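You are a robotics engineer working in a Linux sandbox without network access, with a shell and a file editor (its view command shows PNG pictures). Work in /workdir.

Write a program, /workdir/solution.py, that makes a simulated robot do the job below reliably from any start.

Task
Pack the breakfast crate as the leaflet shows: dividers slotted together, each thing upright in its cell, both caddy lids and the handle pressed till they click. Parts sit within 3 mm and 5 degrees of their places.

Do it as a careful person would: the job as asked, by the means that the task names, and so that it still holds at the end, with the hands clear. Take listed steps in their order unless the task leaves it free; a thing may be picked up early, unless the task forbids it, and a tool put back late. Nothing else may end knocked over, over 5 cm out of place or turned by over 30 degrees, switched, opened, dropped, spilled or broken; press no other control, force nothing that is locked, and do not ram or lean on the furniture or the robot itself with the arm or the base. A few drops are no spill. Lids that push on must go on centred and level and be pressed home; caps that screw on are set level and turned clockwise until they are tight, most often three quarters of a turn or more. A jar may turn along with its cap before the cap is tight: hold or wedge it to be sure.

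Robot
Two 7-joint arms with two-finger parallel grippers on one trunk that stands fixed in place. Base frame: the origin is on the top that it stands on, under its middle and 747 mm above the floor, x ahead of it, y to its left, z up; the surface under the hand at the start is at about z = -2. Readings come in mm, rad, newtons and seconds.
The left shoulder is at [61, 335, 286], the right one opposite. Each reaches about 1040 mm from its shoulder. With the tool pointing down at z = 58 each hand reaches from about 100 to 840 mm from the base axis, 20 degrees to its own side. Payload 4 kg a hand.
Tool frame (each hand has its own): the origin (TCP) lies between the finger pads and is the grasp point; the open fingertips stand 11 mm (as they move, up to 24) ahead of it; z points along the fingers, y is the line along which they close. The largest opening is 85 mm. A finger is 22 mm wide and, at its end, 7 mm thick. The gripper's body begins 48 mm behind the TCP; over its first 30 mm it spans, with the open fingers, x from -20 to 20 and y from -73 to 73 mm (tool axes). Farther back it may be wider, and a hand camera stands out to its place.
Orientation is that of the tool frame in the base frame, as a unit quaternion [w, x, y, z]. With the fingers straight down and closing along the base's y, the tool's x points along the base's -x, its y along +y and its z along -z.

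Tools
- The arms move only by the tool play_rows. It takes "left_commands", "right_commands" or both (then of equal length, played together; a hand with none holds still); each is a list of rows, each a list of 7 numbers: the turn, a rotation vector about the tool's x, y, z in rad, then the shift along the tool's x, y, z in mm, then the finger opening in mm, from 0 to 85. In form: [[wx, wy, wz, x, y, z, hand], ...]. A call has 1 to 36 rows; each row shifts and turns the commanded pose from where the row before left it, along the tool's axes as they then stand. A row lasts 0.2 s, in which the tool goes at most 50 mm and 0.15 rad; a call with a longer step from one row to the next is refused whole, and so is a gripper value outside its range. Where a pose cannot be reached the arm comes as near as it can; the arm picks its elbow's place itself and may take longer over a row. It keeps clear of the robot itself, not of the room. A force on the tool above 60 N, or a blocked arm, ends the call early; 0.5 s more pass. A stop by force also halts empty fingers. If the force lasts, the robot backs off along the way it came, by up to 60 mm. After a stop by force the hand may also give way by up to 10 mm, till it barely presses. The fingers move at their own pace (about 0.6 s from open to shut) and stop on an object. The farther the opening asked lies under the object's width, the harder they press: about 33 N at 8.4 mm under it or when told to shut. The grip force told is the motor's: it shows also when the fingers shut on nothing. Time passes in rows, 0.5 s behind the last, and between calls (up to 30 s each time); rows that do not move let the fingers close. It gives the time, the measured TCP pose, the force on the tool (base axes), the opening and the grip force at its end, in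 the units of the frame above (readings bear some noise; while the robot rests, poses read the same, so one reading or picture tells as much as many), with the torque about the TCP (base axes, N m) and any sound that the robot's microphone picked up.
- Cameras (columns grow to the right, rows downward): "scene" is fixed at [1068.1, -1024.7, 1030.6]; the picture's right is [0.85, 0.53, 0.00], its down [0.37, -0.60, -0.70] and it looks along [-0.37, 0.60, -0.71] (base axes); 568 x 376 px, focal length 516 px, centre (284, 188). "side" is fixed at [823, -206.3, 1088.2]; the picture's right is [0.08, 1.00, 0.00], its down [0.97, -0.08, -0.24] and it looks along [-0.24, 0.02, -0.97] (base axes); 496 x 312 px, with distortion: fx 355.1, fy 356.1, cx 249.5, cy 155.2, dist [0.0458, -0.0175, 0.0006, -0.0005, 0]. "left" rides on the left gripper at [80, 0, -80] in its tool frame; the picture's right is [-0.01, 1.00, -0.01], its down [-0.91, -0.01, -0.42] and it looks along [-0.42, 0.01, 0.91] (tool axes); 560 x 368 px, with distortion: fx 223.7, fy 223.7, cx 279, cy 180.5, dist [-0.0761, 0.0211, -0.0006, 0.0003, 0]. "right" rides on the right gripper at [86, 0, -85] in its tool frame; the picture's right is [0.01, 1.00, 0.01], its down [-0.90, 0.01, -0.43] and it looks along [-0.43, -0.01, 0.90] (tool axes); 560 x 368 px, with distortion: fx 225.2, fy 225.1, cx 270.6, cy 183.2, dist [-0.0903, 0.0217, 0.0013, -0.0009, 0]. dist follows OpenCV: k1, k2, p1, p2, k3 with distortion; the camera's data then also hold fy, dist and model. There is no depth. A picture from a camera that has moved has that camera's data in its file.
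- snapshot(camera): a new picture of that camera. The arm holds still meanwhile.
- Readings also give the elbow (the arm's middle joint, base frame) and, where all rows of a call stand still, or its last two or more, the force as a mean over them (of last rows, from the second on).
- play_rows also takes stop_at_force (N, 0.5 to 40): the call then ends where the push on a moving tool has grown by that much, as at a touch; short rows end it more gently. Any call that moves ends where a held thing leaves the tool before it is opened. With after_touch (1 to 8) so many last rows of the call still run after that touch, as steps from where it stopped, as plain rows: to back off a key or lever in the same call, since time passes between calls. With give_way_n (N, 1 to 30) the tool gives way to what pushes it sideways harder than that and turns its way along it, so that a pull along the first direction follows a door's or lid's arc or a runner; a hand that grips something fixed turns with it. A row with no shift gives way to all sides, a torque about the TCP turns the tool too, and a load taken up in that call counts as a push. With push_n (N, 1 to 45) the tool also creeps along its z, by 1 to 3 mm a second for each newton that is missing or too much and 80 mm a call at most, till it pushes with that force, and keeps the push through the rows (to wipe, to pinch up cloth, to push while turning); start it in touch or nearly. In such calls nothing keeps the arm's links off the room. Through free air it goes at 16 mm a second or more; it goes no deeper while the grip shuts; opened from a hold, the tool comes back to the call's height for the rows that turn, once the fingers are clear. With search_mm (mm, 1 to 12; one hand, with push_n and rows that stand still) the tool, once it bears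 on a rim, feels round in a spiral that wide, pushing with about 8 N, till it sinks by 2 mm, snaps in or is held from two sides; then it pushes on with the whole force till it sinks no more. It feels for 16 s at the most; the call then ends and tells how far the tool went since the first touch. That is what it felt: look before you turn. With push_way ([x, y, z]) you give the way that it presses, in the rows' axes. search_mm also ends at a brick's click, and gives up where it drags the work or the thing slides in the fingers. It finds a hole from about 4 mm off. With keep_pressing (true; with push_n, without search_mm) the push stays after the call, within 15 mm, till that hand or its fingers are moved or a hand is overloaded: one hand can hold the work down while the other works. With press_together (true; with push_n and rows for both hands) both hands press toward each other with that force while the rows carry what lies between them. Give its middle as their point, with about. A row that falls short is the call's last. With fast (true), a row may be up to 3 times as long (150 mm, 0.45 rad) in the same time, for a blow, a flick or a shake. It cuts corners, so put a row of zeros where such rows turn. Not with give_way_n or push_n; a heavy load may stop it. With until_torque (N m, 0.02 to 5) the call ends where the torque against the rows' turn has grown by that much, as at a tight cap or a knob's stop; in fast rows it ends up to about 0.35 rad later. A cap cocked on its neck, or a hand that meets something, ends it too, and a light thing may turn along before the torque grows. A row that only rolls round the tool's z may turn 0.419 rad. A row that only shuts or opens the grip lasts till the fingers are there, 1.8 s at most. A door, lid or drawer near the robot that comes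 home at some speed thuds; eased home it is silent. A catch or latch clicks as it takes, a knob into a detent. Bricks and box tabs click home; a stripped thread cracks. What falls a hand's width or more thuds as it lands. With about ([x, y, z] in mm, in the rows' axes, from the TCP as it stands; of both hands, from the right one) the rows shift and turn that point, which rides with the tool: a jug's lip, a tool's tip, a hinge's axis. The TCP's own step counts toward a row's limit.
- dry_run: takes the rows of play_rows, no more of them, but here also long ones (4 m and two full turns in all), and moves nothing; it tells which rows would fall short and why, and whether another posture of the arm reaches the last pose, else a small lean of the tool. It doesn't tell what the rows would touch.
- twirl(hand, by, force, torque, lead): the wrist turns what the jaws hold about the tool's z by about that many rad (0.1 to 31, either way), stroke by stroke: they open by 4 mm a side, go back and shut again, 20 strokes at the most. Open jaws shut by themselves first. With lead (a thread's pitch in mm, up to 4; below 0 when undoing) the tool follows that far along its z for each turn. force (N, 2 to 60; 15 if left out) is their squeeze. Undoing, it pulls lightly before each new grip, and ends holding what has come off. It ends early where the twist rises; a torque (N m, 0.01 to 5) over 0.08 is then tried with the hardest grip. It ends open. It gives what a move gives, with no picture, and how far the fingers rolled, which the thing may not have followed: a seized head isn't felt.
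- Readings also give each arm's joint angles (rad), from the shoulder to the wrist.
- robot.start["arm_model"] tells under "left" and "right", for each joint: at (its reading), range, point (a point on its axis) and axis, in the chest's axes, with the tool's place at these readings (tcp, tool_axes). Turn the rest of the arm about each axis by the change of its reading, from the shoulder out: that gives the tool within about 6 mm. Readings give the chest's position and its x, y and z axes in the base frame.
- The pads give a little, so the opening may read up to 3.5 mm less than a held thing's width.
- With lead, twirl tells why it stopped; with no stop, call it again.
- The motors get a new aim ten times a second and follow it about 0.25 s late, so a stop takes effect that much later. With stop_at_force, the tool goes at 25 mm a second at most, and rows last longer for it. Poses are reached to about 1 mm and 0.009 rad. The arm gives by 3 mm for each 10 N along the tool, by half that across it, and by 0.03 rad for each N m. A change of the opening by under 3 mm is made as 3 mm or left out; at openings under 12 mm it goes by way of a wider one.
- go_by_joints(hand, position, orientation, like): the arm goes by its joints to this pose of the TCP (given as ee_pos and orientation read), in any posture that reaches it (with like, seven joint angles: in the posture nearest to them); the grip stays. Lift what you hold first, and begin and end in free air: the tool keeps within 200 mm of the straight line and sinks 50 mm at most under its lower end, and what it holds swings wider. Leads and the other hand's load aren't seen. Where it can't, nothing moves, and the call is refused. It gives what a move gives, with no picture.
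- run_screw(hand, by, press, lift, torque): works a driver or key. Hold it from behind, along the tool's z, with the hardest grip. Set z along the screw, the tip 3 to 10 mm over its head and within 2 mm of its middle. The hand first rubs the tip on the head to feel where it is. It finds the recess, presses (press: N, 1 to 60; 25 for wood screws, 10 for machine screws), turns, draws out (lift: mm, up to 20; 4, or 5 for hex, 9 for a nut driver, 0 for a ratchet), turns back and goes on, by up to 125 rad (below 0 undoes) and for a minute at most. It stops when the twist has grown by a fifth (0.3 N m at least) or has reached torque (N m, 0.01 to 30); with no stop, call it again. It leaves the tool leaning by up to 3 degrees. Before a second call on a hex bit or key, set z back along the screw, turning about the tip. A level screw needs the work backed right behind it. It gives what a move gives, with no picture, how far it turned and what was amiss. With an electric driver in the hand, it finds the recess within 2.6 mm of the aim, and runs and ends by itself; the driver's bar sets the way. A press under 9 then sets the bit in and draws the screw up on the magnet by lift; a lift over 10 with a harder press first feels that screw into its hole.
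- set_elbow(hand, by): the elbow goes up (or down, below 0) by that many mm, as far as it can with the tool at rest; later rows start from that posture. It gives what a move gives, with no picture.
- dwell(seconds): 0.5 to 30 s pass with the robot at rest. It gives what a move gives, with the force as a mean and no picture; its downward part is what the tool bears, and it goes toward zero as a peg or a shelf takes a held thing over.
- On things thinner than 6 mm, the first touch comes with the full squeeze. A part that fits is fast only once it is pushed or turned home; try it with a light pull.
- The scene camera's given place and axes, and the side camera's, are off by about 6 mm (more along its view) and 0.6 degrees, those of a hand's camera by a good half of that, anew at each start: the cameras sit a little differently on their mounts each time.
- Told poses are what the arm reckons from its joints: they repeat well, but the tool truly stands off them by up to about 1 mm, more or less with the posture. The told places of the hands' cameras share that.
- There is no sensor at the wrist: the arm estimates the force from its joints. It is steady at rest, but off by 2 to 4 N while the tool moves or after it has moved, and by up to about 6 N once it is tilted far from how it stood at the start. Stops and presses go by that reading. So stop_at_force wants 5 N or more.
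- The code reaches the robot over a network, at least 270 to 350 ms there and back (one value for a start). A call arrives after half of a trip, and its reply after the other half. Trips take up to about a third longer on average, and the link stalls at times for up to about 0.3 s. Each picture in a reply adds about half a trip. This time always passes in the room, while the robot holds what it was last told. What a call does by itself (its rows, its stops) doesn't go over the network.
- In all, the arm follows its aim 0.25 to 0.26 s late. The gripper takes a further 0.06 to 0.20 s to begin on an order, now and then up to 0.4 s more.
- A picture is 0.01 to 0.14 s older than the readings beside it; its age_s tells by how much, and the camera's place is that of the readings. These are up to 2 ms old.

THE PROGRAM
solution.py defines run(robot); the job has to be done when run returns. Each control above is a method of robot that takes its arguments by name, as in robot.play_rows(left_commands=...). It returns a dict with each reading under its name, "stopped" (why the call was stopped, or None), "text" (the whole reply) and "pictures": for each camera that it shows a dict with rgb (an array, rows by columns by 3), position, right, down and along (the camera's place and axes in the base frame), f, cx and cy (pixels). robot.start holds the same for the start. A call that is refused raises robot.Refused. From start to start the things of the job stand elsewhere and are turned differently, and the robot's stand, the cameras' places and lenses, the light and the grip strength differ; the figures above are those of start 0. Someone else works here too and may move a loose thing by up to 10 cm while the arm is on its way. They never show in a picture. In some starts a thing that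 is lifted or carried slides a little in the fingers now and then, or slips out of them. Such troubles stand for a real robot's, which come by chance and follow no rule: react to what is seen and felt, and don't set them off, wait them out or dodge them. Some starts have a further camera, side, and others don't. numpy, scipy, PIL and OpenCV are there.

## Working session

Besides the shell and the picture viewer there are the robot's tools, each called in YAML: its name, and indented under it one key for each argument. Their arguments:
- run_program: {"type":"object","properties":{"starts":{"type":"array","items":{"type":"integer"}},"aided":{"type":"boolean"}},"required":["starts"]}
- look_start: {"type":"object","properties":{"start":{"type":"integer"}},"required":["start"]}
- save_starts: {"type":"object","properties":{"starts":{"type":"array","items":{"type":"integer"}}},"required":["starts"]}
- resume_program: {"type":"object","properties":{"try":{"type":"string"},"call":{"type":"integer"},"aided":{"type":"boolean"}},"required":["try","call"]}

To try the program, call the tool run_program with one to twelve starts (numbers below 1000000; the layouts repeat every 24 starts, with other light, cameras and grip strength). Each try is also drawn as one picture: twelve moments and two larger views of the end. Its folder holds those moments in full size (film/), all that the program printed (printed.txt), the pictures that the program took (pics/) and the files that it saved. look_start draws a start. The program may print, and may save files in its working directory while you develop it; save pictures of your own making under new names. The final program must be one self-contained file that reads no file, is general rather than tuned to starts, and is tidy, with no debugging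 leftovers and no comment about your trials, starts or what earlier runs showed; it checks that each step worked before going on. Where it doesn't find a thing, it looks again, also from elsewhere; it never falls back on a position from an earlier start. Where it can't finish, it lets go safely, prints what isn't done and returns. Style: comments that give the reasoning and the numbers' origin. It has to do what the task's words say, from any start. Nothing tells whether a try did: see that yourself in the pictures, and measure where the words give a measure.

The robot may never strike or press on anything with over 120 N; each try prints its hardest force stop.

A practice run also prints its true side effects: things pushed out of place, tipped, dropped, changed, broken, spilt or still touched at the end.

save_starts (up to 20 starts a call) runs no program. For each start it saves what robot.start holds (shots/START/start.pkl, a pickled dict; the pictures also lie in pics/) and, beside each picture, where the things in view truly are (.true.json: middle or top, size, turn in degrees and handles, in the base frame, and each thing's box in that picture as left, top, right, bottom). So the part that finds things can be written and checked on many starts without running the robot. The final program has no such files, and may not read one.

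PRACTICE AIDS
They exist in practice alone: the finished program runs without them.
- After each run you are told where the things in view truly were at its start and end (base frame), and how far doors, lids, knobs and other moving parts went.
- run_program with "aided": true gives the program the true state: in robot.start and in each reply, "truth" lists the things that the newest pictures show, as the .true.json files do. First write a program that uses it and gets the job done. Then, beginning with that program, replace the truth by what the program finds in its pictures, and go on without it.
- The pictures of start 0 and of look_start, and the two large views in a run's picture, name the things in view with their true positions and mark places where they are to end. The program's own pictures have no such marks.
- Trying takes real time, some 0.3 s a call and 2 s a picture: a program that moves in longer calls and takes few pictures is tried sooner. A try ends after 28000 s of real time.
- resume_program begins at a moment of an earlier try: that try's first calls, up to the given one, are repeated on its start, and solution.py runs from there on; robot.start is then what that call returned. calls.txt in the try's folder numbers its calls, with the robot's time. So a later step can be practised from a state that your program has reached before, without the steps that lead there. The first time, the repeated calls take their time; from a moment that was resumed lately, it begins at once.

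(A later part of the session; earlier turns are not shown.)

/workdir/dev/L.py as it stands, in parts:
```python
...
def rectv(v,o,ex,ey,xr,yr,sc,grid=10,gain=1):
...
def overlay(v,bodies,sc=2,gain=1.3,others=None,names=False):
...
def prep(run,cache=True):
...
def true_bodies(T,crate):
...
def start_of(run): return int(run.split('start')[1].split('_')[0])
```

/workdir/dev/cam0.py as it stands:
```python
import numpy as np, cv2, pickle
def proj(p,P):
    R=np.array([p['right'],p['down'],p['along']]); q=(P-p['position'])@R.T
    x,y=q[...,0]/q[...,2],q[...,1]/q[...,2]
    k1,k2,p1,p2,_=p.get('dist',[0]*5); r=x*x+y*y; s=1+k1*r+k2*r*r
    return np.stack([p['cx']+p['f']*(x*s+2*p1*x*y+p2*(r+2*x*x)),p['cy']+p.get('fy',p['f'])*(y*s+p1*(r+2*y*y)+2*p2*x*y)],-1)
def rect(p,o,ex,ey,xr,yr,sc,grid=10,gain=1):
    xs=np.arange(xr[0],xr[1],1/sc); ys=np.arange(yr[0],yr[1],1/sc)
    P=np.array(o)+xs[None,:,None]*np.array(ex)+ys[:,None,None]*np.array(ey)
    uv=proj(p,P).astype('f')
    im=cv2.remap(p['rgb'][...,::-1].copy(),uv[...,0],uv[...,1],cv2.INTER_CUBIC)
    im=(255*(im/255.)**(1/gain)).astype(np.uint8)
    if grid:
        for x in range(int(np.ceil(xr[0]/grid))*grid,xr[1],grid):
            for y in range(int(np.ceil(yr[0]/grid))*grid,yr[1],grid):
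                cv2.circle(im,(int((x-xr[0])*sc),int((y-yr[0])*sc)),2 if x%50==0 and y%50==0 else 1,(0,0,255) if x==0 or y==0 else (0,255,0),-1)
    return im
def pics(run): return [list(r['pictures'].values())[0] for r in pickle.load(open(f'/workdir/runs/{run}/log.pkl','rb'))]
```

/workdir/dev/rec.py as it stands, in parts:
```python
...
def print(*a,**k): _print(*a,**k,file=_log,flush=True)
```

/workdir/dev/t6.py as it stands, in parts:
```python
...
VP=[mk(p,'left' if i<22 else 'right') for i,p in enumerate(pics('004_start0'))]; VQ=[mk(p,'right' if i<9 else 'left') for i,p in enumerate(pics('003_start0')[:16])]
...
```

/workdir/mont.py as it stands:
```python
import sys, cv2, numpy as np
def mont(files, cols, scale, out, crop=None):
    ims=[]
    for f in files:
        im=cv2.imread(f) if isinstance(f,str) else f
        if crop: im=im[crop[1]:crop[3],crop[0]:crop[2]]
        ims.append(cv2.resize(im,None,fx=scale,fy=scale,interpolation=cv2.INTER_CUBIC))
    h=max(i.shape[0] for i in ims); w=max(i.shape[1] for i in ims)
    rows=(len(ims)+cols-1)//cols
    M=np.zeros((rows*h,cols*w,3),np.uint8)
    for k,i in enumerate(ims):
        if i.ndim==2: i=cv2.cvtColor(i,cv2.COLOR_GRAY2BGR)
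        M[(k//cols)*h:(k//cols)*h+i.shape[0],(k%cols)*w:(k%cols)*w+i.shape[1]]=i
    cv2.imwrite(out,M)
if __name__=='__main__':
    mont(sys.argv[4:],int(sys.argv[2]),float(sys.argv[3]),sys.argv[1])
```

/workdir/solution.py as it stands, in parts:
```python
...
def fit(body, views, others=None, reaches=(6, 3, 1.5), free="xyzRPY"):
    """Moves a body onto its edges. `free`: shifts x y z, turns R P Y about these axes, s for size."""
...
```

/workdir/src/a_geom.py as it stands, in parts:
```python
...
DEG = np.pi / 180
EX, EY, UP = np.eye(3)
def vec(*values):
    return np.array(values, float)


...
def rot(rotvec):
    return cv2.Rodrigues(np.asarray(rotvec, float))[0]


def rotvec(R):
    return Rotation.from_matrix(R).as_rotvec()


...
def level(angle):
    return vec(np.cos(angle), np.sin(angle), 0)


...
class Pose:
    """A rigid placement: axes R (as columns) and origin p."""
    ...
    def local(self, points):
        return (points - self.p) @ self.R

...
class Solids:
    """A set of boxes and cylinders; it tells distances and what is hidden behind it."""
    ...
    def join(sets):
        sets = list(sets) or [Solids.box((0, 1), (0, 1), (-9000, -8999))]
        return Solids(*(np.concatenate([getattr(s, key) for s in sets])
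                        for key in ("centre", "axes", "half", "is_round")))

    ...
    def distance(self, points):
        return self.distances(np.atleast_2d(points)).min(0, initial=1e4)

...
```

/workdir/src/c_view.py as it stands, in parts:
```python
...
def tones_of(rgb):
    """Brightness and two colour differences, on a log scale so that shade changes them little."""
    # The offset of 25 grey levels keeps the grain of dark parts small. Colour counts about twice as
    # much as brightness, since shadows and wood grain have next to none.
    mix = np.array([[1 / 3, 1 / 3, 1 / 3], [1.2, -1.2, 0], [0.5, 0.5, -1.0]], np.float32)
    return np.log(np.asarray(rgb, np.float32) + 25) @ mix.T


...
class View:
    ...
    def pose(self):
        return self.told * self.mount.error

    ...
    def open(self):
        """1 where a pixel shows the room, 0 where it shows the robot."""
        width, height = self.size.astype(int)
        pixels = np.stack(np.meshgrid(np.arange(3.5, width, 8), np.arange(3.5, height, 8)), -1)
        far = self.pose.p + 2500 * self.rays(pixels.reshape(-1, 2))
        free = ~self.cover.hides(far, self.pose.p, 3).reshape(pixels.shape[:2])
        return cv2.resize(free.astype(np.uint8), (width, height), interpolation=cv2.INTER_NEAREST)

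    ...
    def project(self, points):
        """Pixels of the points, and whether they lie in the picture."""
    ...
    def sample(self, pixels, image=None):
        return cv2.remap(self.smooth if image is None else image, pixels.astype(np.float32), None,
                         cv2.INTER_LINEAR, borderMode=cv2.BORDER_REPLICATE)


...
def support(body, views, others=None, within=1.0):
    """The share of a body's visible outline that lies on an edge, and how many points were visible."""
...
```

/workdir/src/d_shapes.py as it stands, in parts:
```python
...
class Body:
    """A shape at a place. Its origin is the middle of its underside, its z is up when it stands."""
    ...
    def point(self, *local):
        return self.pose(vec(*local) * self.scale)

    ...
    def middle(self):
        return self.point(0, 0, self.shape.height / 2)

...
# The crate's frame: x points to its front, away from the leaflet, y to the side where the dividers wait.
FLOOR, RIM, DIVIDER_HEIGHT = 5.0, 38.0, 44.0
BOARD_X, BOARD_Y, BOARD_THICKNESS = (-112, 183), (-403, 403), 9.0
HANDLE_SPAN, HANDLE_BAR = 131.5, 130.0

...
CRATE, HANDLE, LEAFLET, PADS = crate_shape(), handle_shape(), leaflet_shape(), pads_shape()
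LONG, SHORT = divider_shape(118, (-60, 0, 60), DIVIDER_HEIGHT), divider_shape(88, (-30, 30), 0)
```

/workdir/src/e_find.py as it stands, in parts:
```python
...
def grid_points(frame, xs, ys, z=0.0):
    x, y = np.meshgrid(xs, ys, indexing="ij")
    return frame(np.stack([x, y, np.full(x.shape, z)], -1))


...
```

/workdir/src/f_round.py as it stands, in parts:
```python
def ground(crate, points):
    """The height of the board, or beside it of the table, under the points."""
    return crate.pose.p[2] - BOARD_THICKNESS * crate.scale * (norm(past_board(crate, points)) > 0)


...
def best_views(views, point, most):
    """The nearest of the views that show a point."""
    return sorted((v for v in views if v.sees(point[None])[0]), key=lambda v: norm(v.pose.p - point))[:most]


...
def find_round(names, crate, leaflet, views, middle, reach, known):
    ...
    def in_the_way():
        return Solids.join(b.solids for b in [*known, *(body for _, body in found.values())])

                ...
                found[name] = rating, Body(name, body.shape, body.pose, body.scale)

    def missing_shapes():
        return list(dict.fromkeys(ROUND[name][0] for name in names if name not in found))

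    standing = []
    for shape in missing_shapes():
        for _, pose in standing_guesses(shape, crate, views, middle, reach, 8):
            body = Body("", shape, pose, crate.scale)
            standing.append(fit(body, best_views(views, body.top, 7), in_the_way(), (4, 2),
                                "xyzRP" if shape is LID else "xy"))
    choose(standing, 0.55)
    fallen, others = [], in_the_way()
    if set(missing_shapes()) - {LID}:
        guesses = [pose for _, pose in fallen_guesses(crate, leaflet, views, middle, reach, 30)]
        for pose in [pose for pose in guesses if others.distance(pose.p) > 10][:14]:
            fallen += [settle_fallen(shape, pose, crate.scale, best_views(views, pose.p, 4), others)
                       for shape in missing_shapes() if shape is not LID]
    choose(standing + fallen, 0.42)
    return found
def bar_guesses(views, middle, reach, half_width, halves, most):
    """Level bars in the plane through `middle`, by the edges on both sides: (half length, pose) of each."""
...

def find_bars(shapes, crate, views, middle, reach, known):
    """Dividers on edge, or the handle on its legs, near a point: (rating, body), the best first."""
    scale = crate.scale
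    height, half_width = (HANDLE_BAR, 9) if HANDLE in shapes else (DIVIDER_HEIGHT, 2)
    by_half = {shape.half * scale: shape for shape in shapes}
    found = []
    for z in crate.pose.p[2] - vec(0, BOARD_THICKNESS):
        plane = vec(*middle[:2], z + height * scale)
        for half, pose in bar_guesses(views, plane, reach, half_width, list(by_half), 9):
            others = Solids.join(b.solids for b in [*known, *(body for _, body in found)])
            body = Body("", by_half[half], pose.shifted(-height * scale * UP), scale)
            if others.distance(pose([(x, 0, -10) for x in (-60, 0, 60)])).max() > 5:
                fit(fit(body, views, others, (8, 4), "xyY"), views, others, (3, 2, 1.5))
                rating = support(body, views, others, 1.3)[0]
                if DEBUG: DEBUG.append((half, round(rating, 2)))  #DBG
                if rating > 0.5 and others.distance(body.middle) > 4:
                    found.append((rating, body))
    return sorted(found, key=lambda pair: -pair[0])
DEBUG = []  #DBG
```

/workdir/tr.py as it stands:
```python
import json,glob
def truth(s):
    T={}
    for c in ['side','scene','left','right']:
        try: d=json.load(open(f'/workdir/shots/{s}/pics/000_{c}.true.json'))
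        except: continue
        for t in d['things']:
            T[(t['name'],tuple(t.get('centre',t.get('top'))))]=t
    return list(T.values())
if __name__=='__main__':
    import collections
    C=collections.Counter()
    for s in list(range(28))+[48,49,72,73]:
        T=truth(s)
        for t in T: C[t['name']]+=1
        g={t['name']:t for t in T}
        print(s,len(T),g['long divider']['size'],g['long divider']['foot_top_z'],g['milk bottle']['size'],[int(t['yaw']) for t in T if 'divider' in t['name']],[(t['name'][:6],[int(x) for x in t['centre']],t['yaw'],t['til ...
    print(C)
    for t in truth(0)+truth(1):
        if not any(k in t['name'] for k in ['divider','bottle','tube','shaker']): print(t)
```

```bash
cd /workdir && sed -i 's/HANDLE_SPAN, HANDLE_BAR = 131.5, 130.0/HANDLE_SPAN, HANDLE_BAR = 131.5, 123.2/' src/d_shapes.py && cd dev && cat > t14.py <<'EOF'
from L import *
run='006_start13'; crate,H,V,M=prep(run); print([(crate.pose.local(b.pose.p)/crate.scale) for b in true_bodies(truth(13),crate) if b.name=='water'])
run='006_start15'
crate,H,V,M=prep(run); B=true_bodies(truth(start_of(run)),crate)
Hd=find_bars([HANDLE],crate,H[:8],crate.point(20,330,0),260,[crate])
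D=find_bars([LONG,SHORT],crate,H[:8],crate.point(20,280,0),260,[crate]+[b for _,b in Hd[:1]])
for b in B[:5]+[b for _,b in D]: print(b.shape.half,crate.pose.local(b.pose.p),rotvec(crate.pose.R.T@b.pose.R)/DEG)
mont([overlay(H[k],[b for _,b in D+Hd],2)[20:620,150:950] for k in (2,4,5,6)],2,1,'../v/a.png')
EOF
time python t14.py
```

```text
[array([-115.43, -275.55,   -0.1 ])]
118 [ 34.92 295.83   0.42] [0.   0.   0.23]
118 [ 34.58 331.89   0.42] [0.   0.   0.23]
88 [ 34.8  189.32   0.42] [0.   0.   0.23]
88 [ 35.03 224.55   0.42] [0.   0.   0.23]
88 [ 40.68 273.14   0.42] [0.   0.   2.23]
88 [ 34.58 188.76   0.22] [-0.06  0.08  0.04]
88 [ 34.67 222.77   0.  ] [-2.18  0.03  0.04]
88 [ 65.08 295.56   0.08] [-0.48  0.05  0.05]
88 [ 40.97 273.46   0.07] [ 0.3  -0.05  1.93]
118 [ 34.5  331.74  -0.06] [ 0.26  0.05 -0.01]
real	0m3.811s
user	0m4.073s
sys	0m0.387s
```

View /workdir/v/a.png

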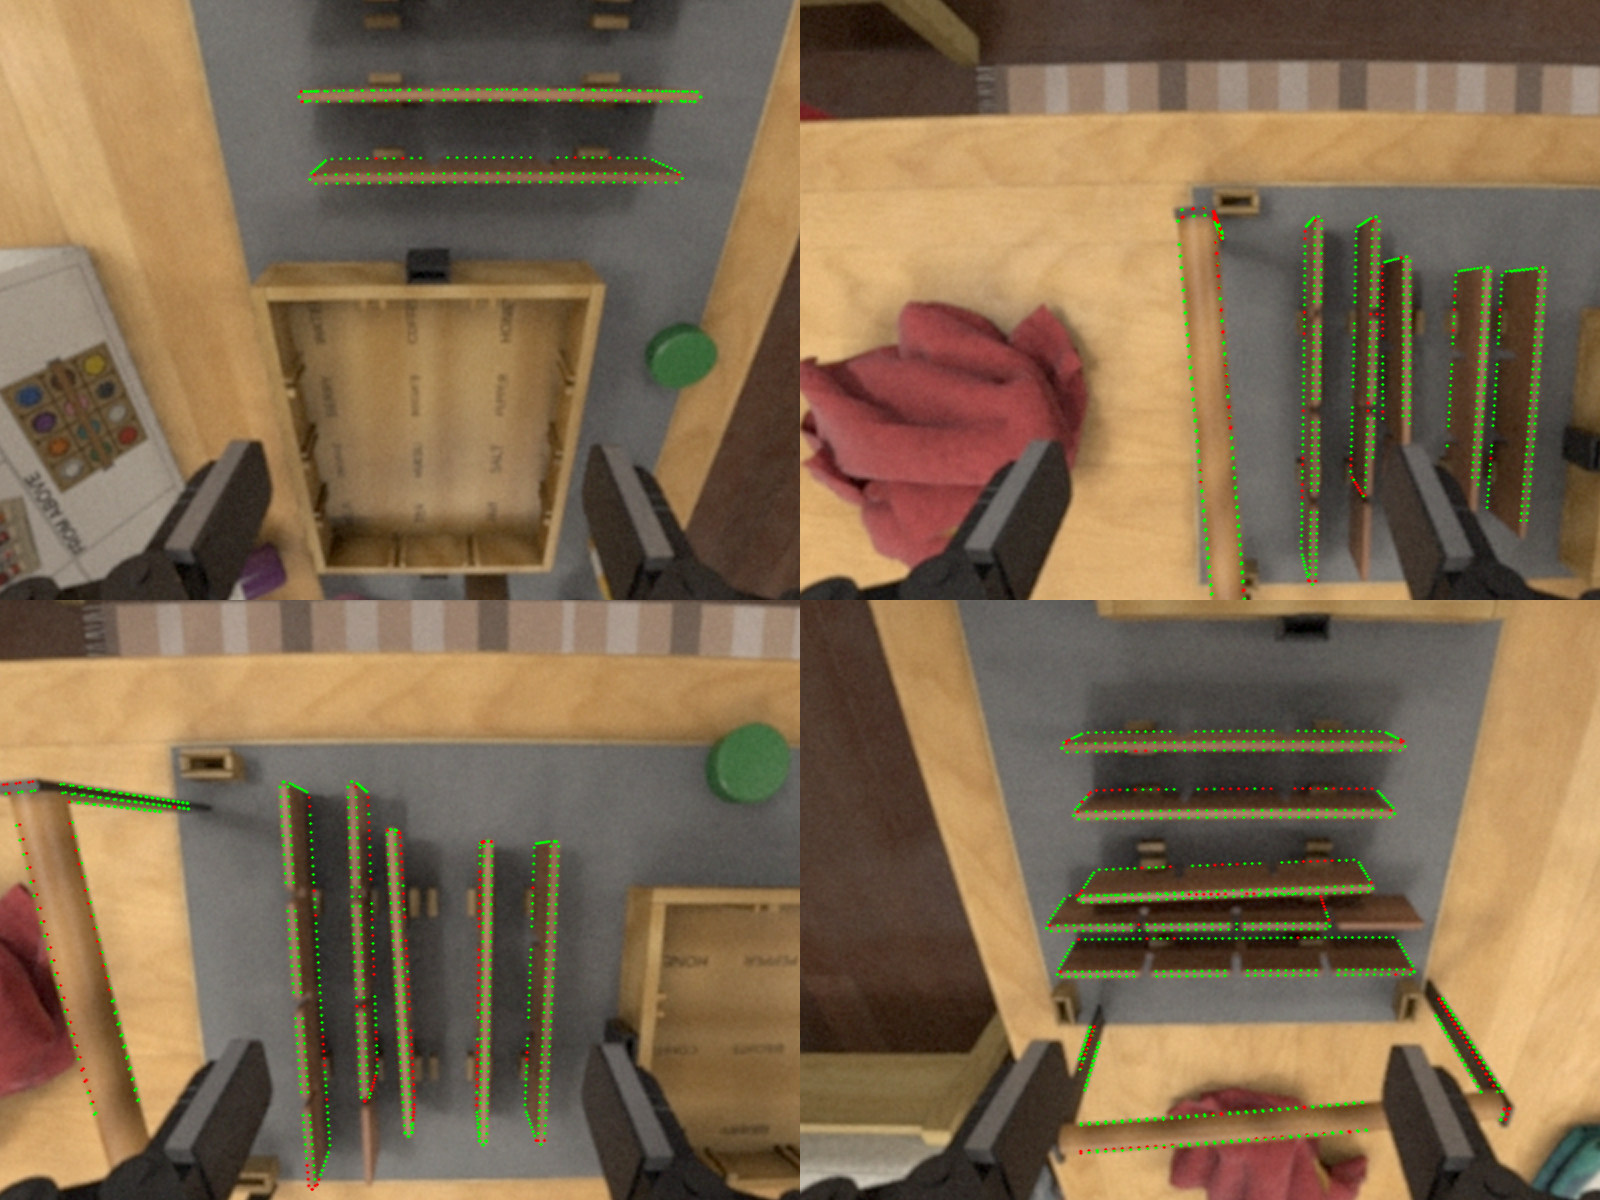

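```bash
cd /workdir && python - <<'EOF'
p='/workdir/src/f_round.py'; s=open(p).read()
a=s.index('def find_bars'); b=s.index('DEBUG = []')
s=s[:a]+'''def find_bars(shapes, crate, views, middle, reach, known):
    """Dividers on edge, or the handle on its legs, near a point; the clearest come first."""
    scale = crate.scale
    height, half_width = (HANDLE_BAR, 9) if HANDLE in shapes else (DIVIDER_HEIGHT, 2)
    found = []

    def matched(body):
        share, count = support(body, views, others, 1.3)
        return (share - 0.4) * count

    for z in crate.pose.p[2] - vec(0, BOARD_THICKNESS):
        plane = vec(*middle[:2], z + height * scale)
        for half, pose in bar_guesses(views, plane, reach, half_width, [s.half * scale for s in shapes], 9):
            others = Solids.join(b.solids for b in [*known, *(body for _, body in found)])
            if others.distance(pose([(x, 0, -6) for x in (-60, 0, 60)])).min() < 5:
                continue
            # Glare may hide part of a long bar, so each length is tried from either end of what was seen.
            tries = [Body("", s, pose * Pose(p=(x, 0, -height * scale)), scale) for s in shapes
                     for x in {half - s.half * scale, s.half * scale - half}]
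            body = max((fit(fit(b, views, others, (8, 4), "xyY"), views, others, (3, 2, 1.5)) for b in tries),
                       key=matched)
            rating = support(body, views, others, 1.3)[0]
            if DEBUG: DEBUG.append((half, round(rating, 2)))  #DBG
            if rating > 0.48:
                found.append((rating, body))
    return [body for _, body in sorted(found, key=lambda pair: -pair[0])]
'''+s[b:]
s=s.replace('''            body = Body("", shape, pose, crate.scale)
            standing.append(fit(body, best_views(views, body.top, 7), in_the_way(), (4, 2),
                                "xyzRP" if shape is LID else "xy"))
''','''            around = ground(crate, pose.p + 15 * np.array([level(a) for a in range(6)]))
            for z in {pose.p[2]} if shape is LID else set(around):      # at the board's edge: on it or beside it
                body = Body("", shape, Pose(pose.R, (*pose.p[:2], z)), crate.scale)
                standing.append(fit(body, best_views(views, body.top, 7), in_the_way(), (5, 3, 2),
                                    "xyzRP" if shape is LID else "xy"))
''')
open(p,'w').write(s)
EOF
cd dev && cat > t15.py <<'EOF'
from t6 import *
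ims=[rectv(v,F.p,F.y,F.x,(-150,150),(165,200),6,5) for v in (H[0],H[10])]+[rectv(v,F.p,F.y,F.x,(-420,-120),(-130,-95),6,5) for v in (H[13],H[14])]+[rectv(VQ[3],F.p,F.y,F.x,(-100,200),(-130,-95),6,5)]
# floor thickness by plane sweep on the printed names
for z in np.arange(2,9,.5):
    P=grid_points(F,np.arange(-70,70,.7),np.arange(-100,100,.7),z); A=[]
    for v in H[:3]+H[7:8]+VP[:12]:
        im=tones_of(v.sample(v.project(P)[0]))[...,0]; A.append(im-cv2.GaussianBlur(im,(0,0),4))
    print(z,round(float(np.mean(A,0)[60:140].std()*1000),2),end='; ')
ims.append(np.hstack([rectv(v,F((30*k,118.6*s,0)),F.x,-UP,(-25,25),(-50,5),6,5,1.3) for v,k,s in ((VQ[11],1,1),(VQ[11],-1,1),(VQ[7],1,1))]+[rectv(v,F((-88.6,y,0)),F.y,-UP,(-25,25),(-50,5),6,5,1.3) for v,y in ((VQ[6],-60),(VQ[5],0))]+[rectv(VQ[10],F((30,118.6,38)),F.x,F.y,(-25,25),(-30,25),6,5,1.3)]))
cv2.imwrite('../v/a.png',np.vstack(ims))
EOF
time python t15.py
```

```text
2.0 17.07; 2.5 17.7; 3.0 18.33; 3.5 18.94; 4.0 19.49; 4.5 20.0; 5.0 20.43; 5.5 20.79; 6.0 21.04; 6.5 21.18; 7.0 21.22; 7.5 21.16; 8.0 21.0; 8.5 20.75; 
real	0m1.806s
user	0m1.814s
sys	0m0.184s
```

View /workdir/v/a.png

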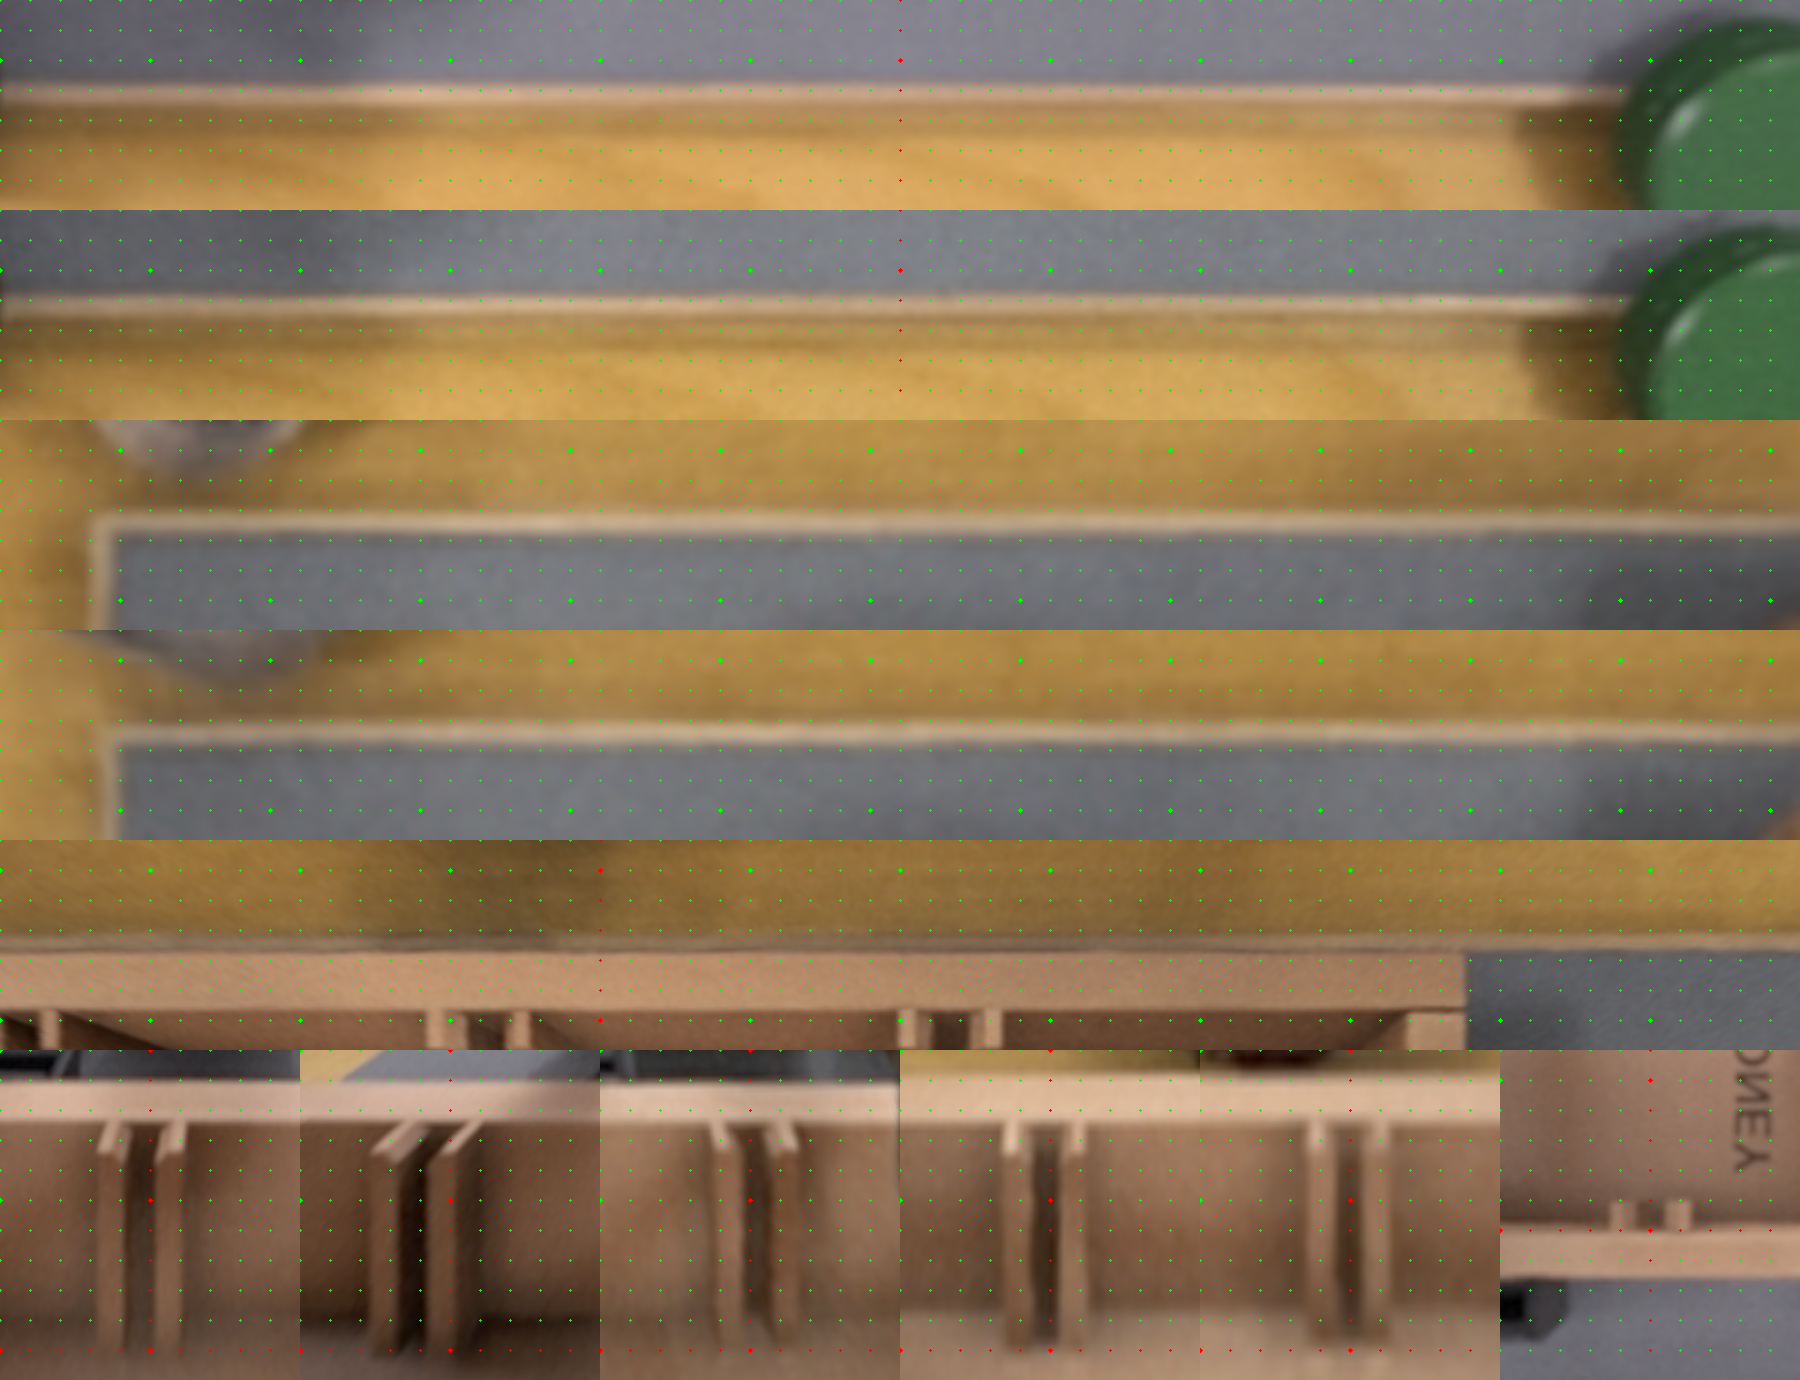

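```bash
cd /workdir && sed -i 's/BOARD_X, BOARD_Y, BOARD_THICKNESS = (-112, 183), (-403, 403), 9.0/BOARD_X, BOARD_Y, BOARD_THICKNESS = (-114, 182), (-404, 404), 9.0/; s/FLOOR, RIM, DIVIDER_HEIGHT = 5.0,/FLOOR, RIM, DIVIDER_HEIGHT = 6.0,/' src/d_shapes.py && cd dev && cat > t16.py <<'EOF'
from t6 import *
for s in list(range(28))+[48,49,72,73]:
    D=[t for t in truth(s) if 'divider' in t['name']]
    P=[Pose(rot(t['yaw']*DEG*UP),t['centre']) for t in D]; o=[]
    for i,j in itertools.combinations(range(len(D)),2):
        g=[abs(P[i].local(P[j]((x,0,0)))[1]) for x in (-80,0,80)]
        if min(g)<26: o.append((D[i]['name'][0]+D[j]['name'][0],[round(x) for x in g],round(P[i].local(P[j].p)[0])))
    if o: print(s,o)
mont([v.rgb[60:330,150:420,::-1] for v in VP[22:26]],4,1.8,'../v/a.png')
EOF
time python t16.py
```

```text
1 [('ll', [18, 21, 24], 24)]
2 [('ll', [20, 18, 17], 24)]
5 [('ss', [21, 22, 24], 9)]
8 [('ss', [56, 34, 12], 34), ('ss', [18, 19, 21], -2)]
11 [('ls', [24, 21, 18], 4)]
12 [('ll', [28, 25, 22], 0)]
14 [('ss', [21, 24, 26], 5)]
15 [('ls', [26, 23, 20], 6)]
16 [('ll', [19, 19, 19], -8)]
18 [('ls', [18, 19, 20], -5)]
19 [('ss', [18, 19, 21], 1)]
20 [('ls', [26, 26, 26], 2)]
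23 [('ls', [17, 18, 20], 11)]
25 [('ll', [18, 21, 24], 24)]
26 [('ll', [20, 18, 17], 24)]
49 [('ll', [18, 21, 24], 24)]
73 [('ll', [18, 21, 24], 24)]
real	0m1.054s
user	0m0.963s
sys	0m0.122s
```

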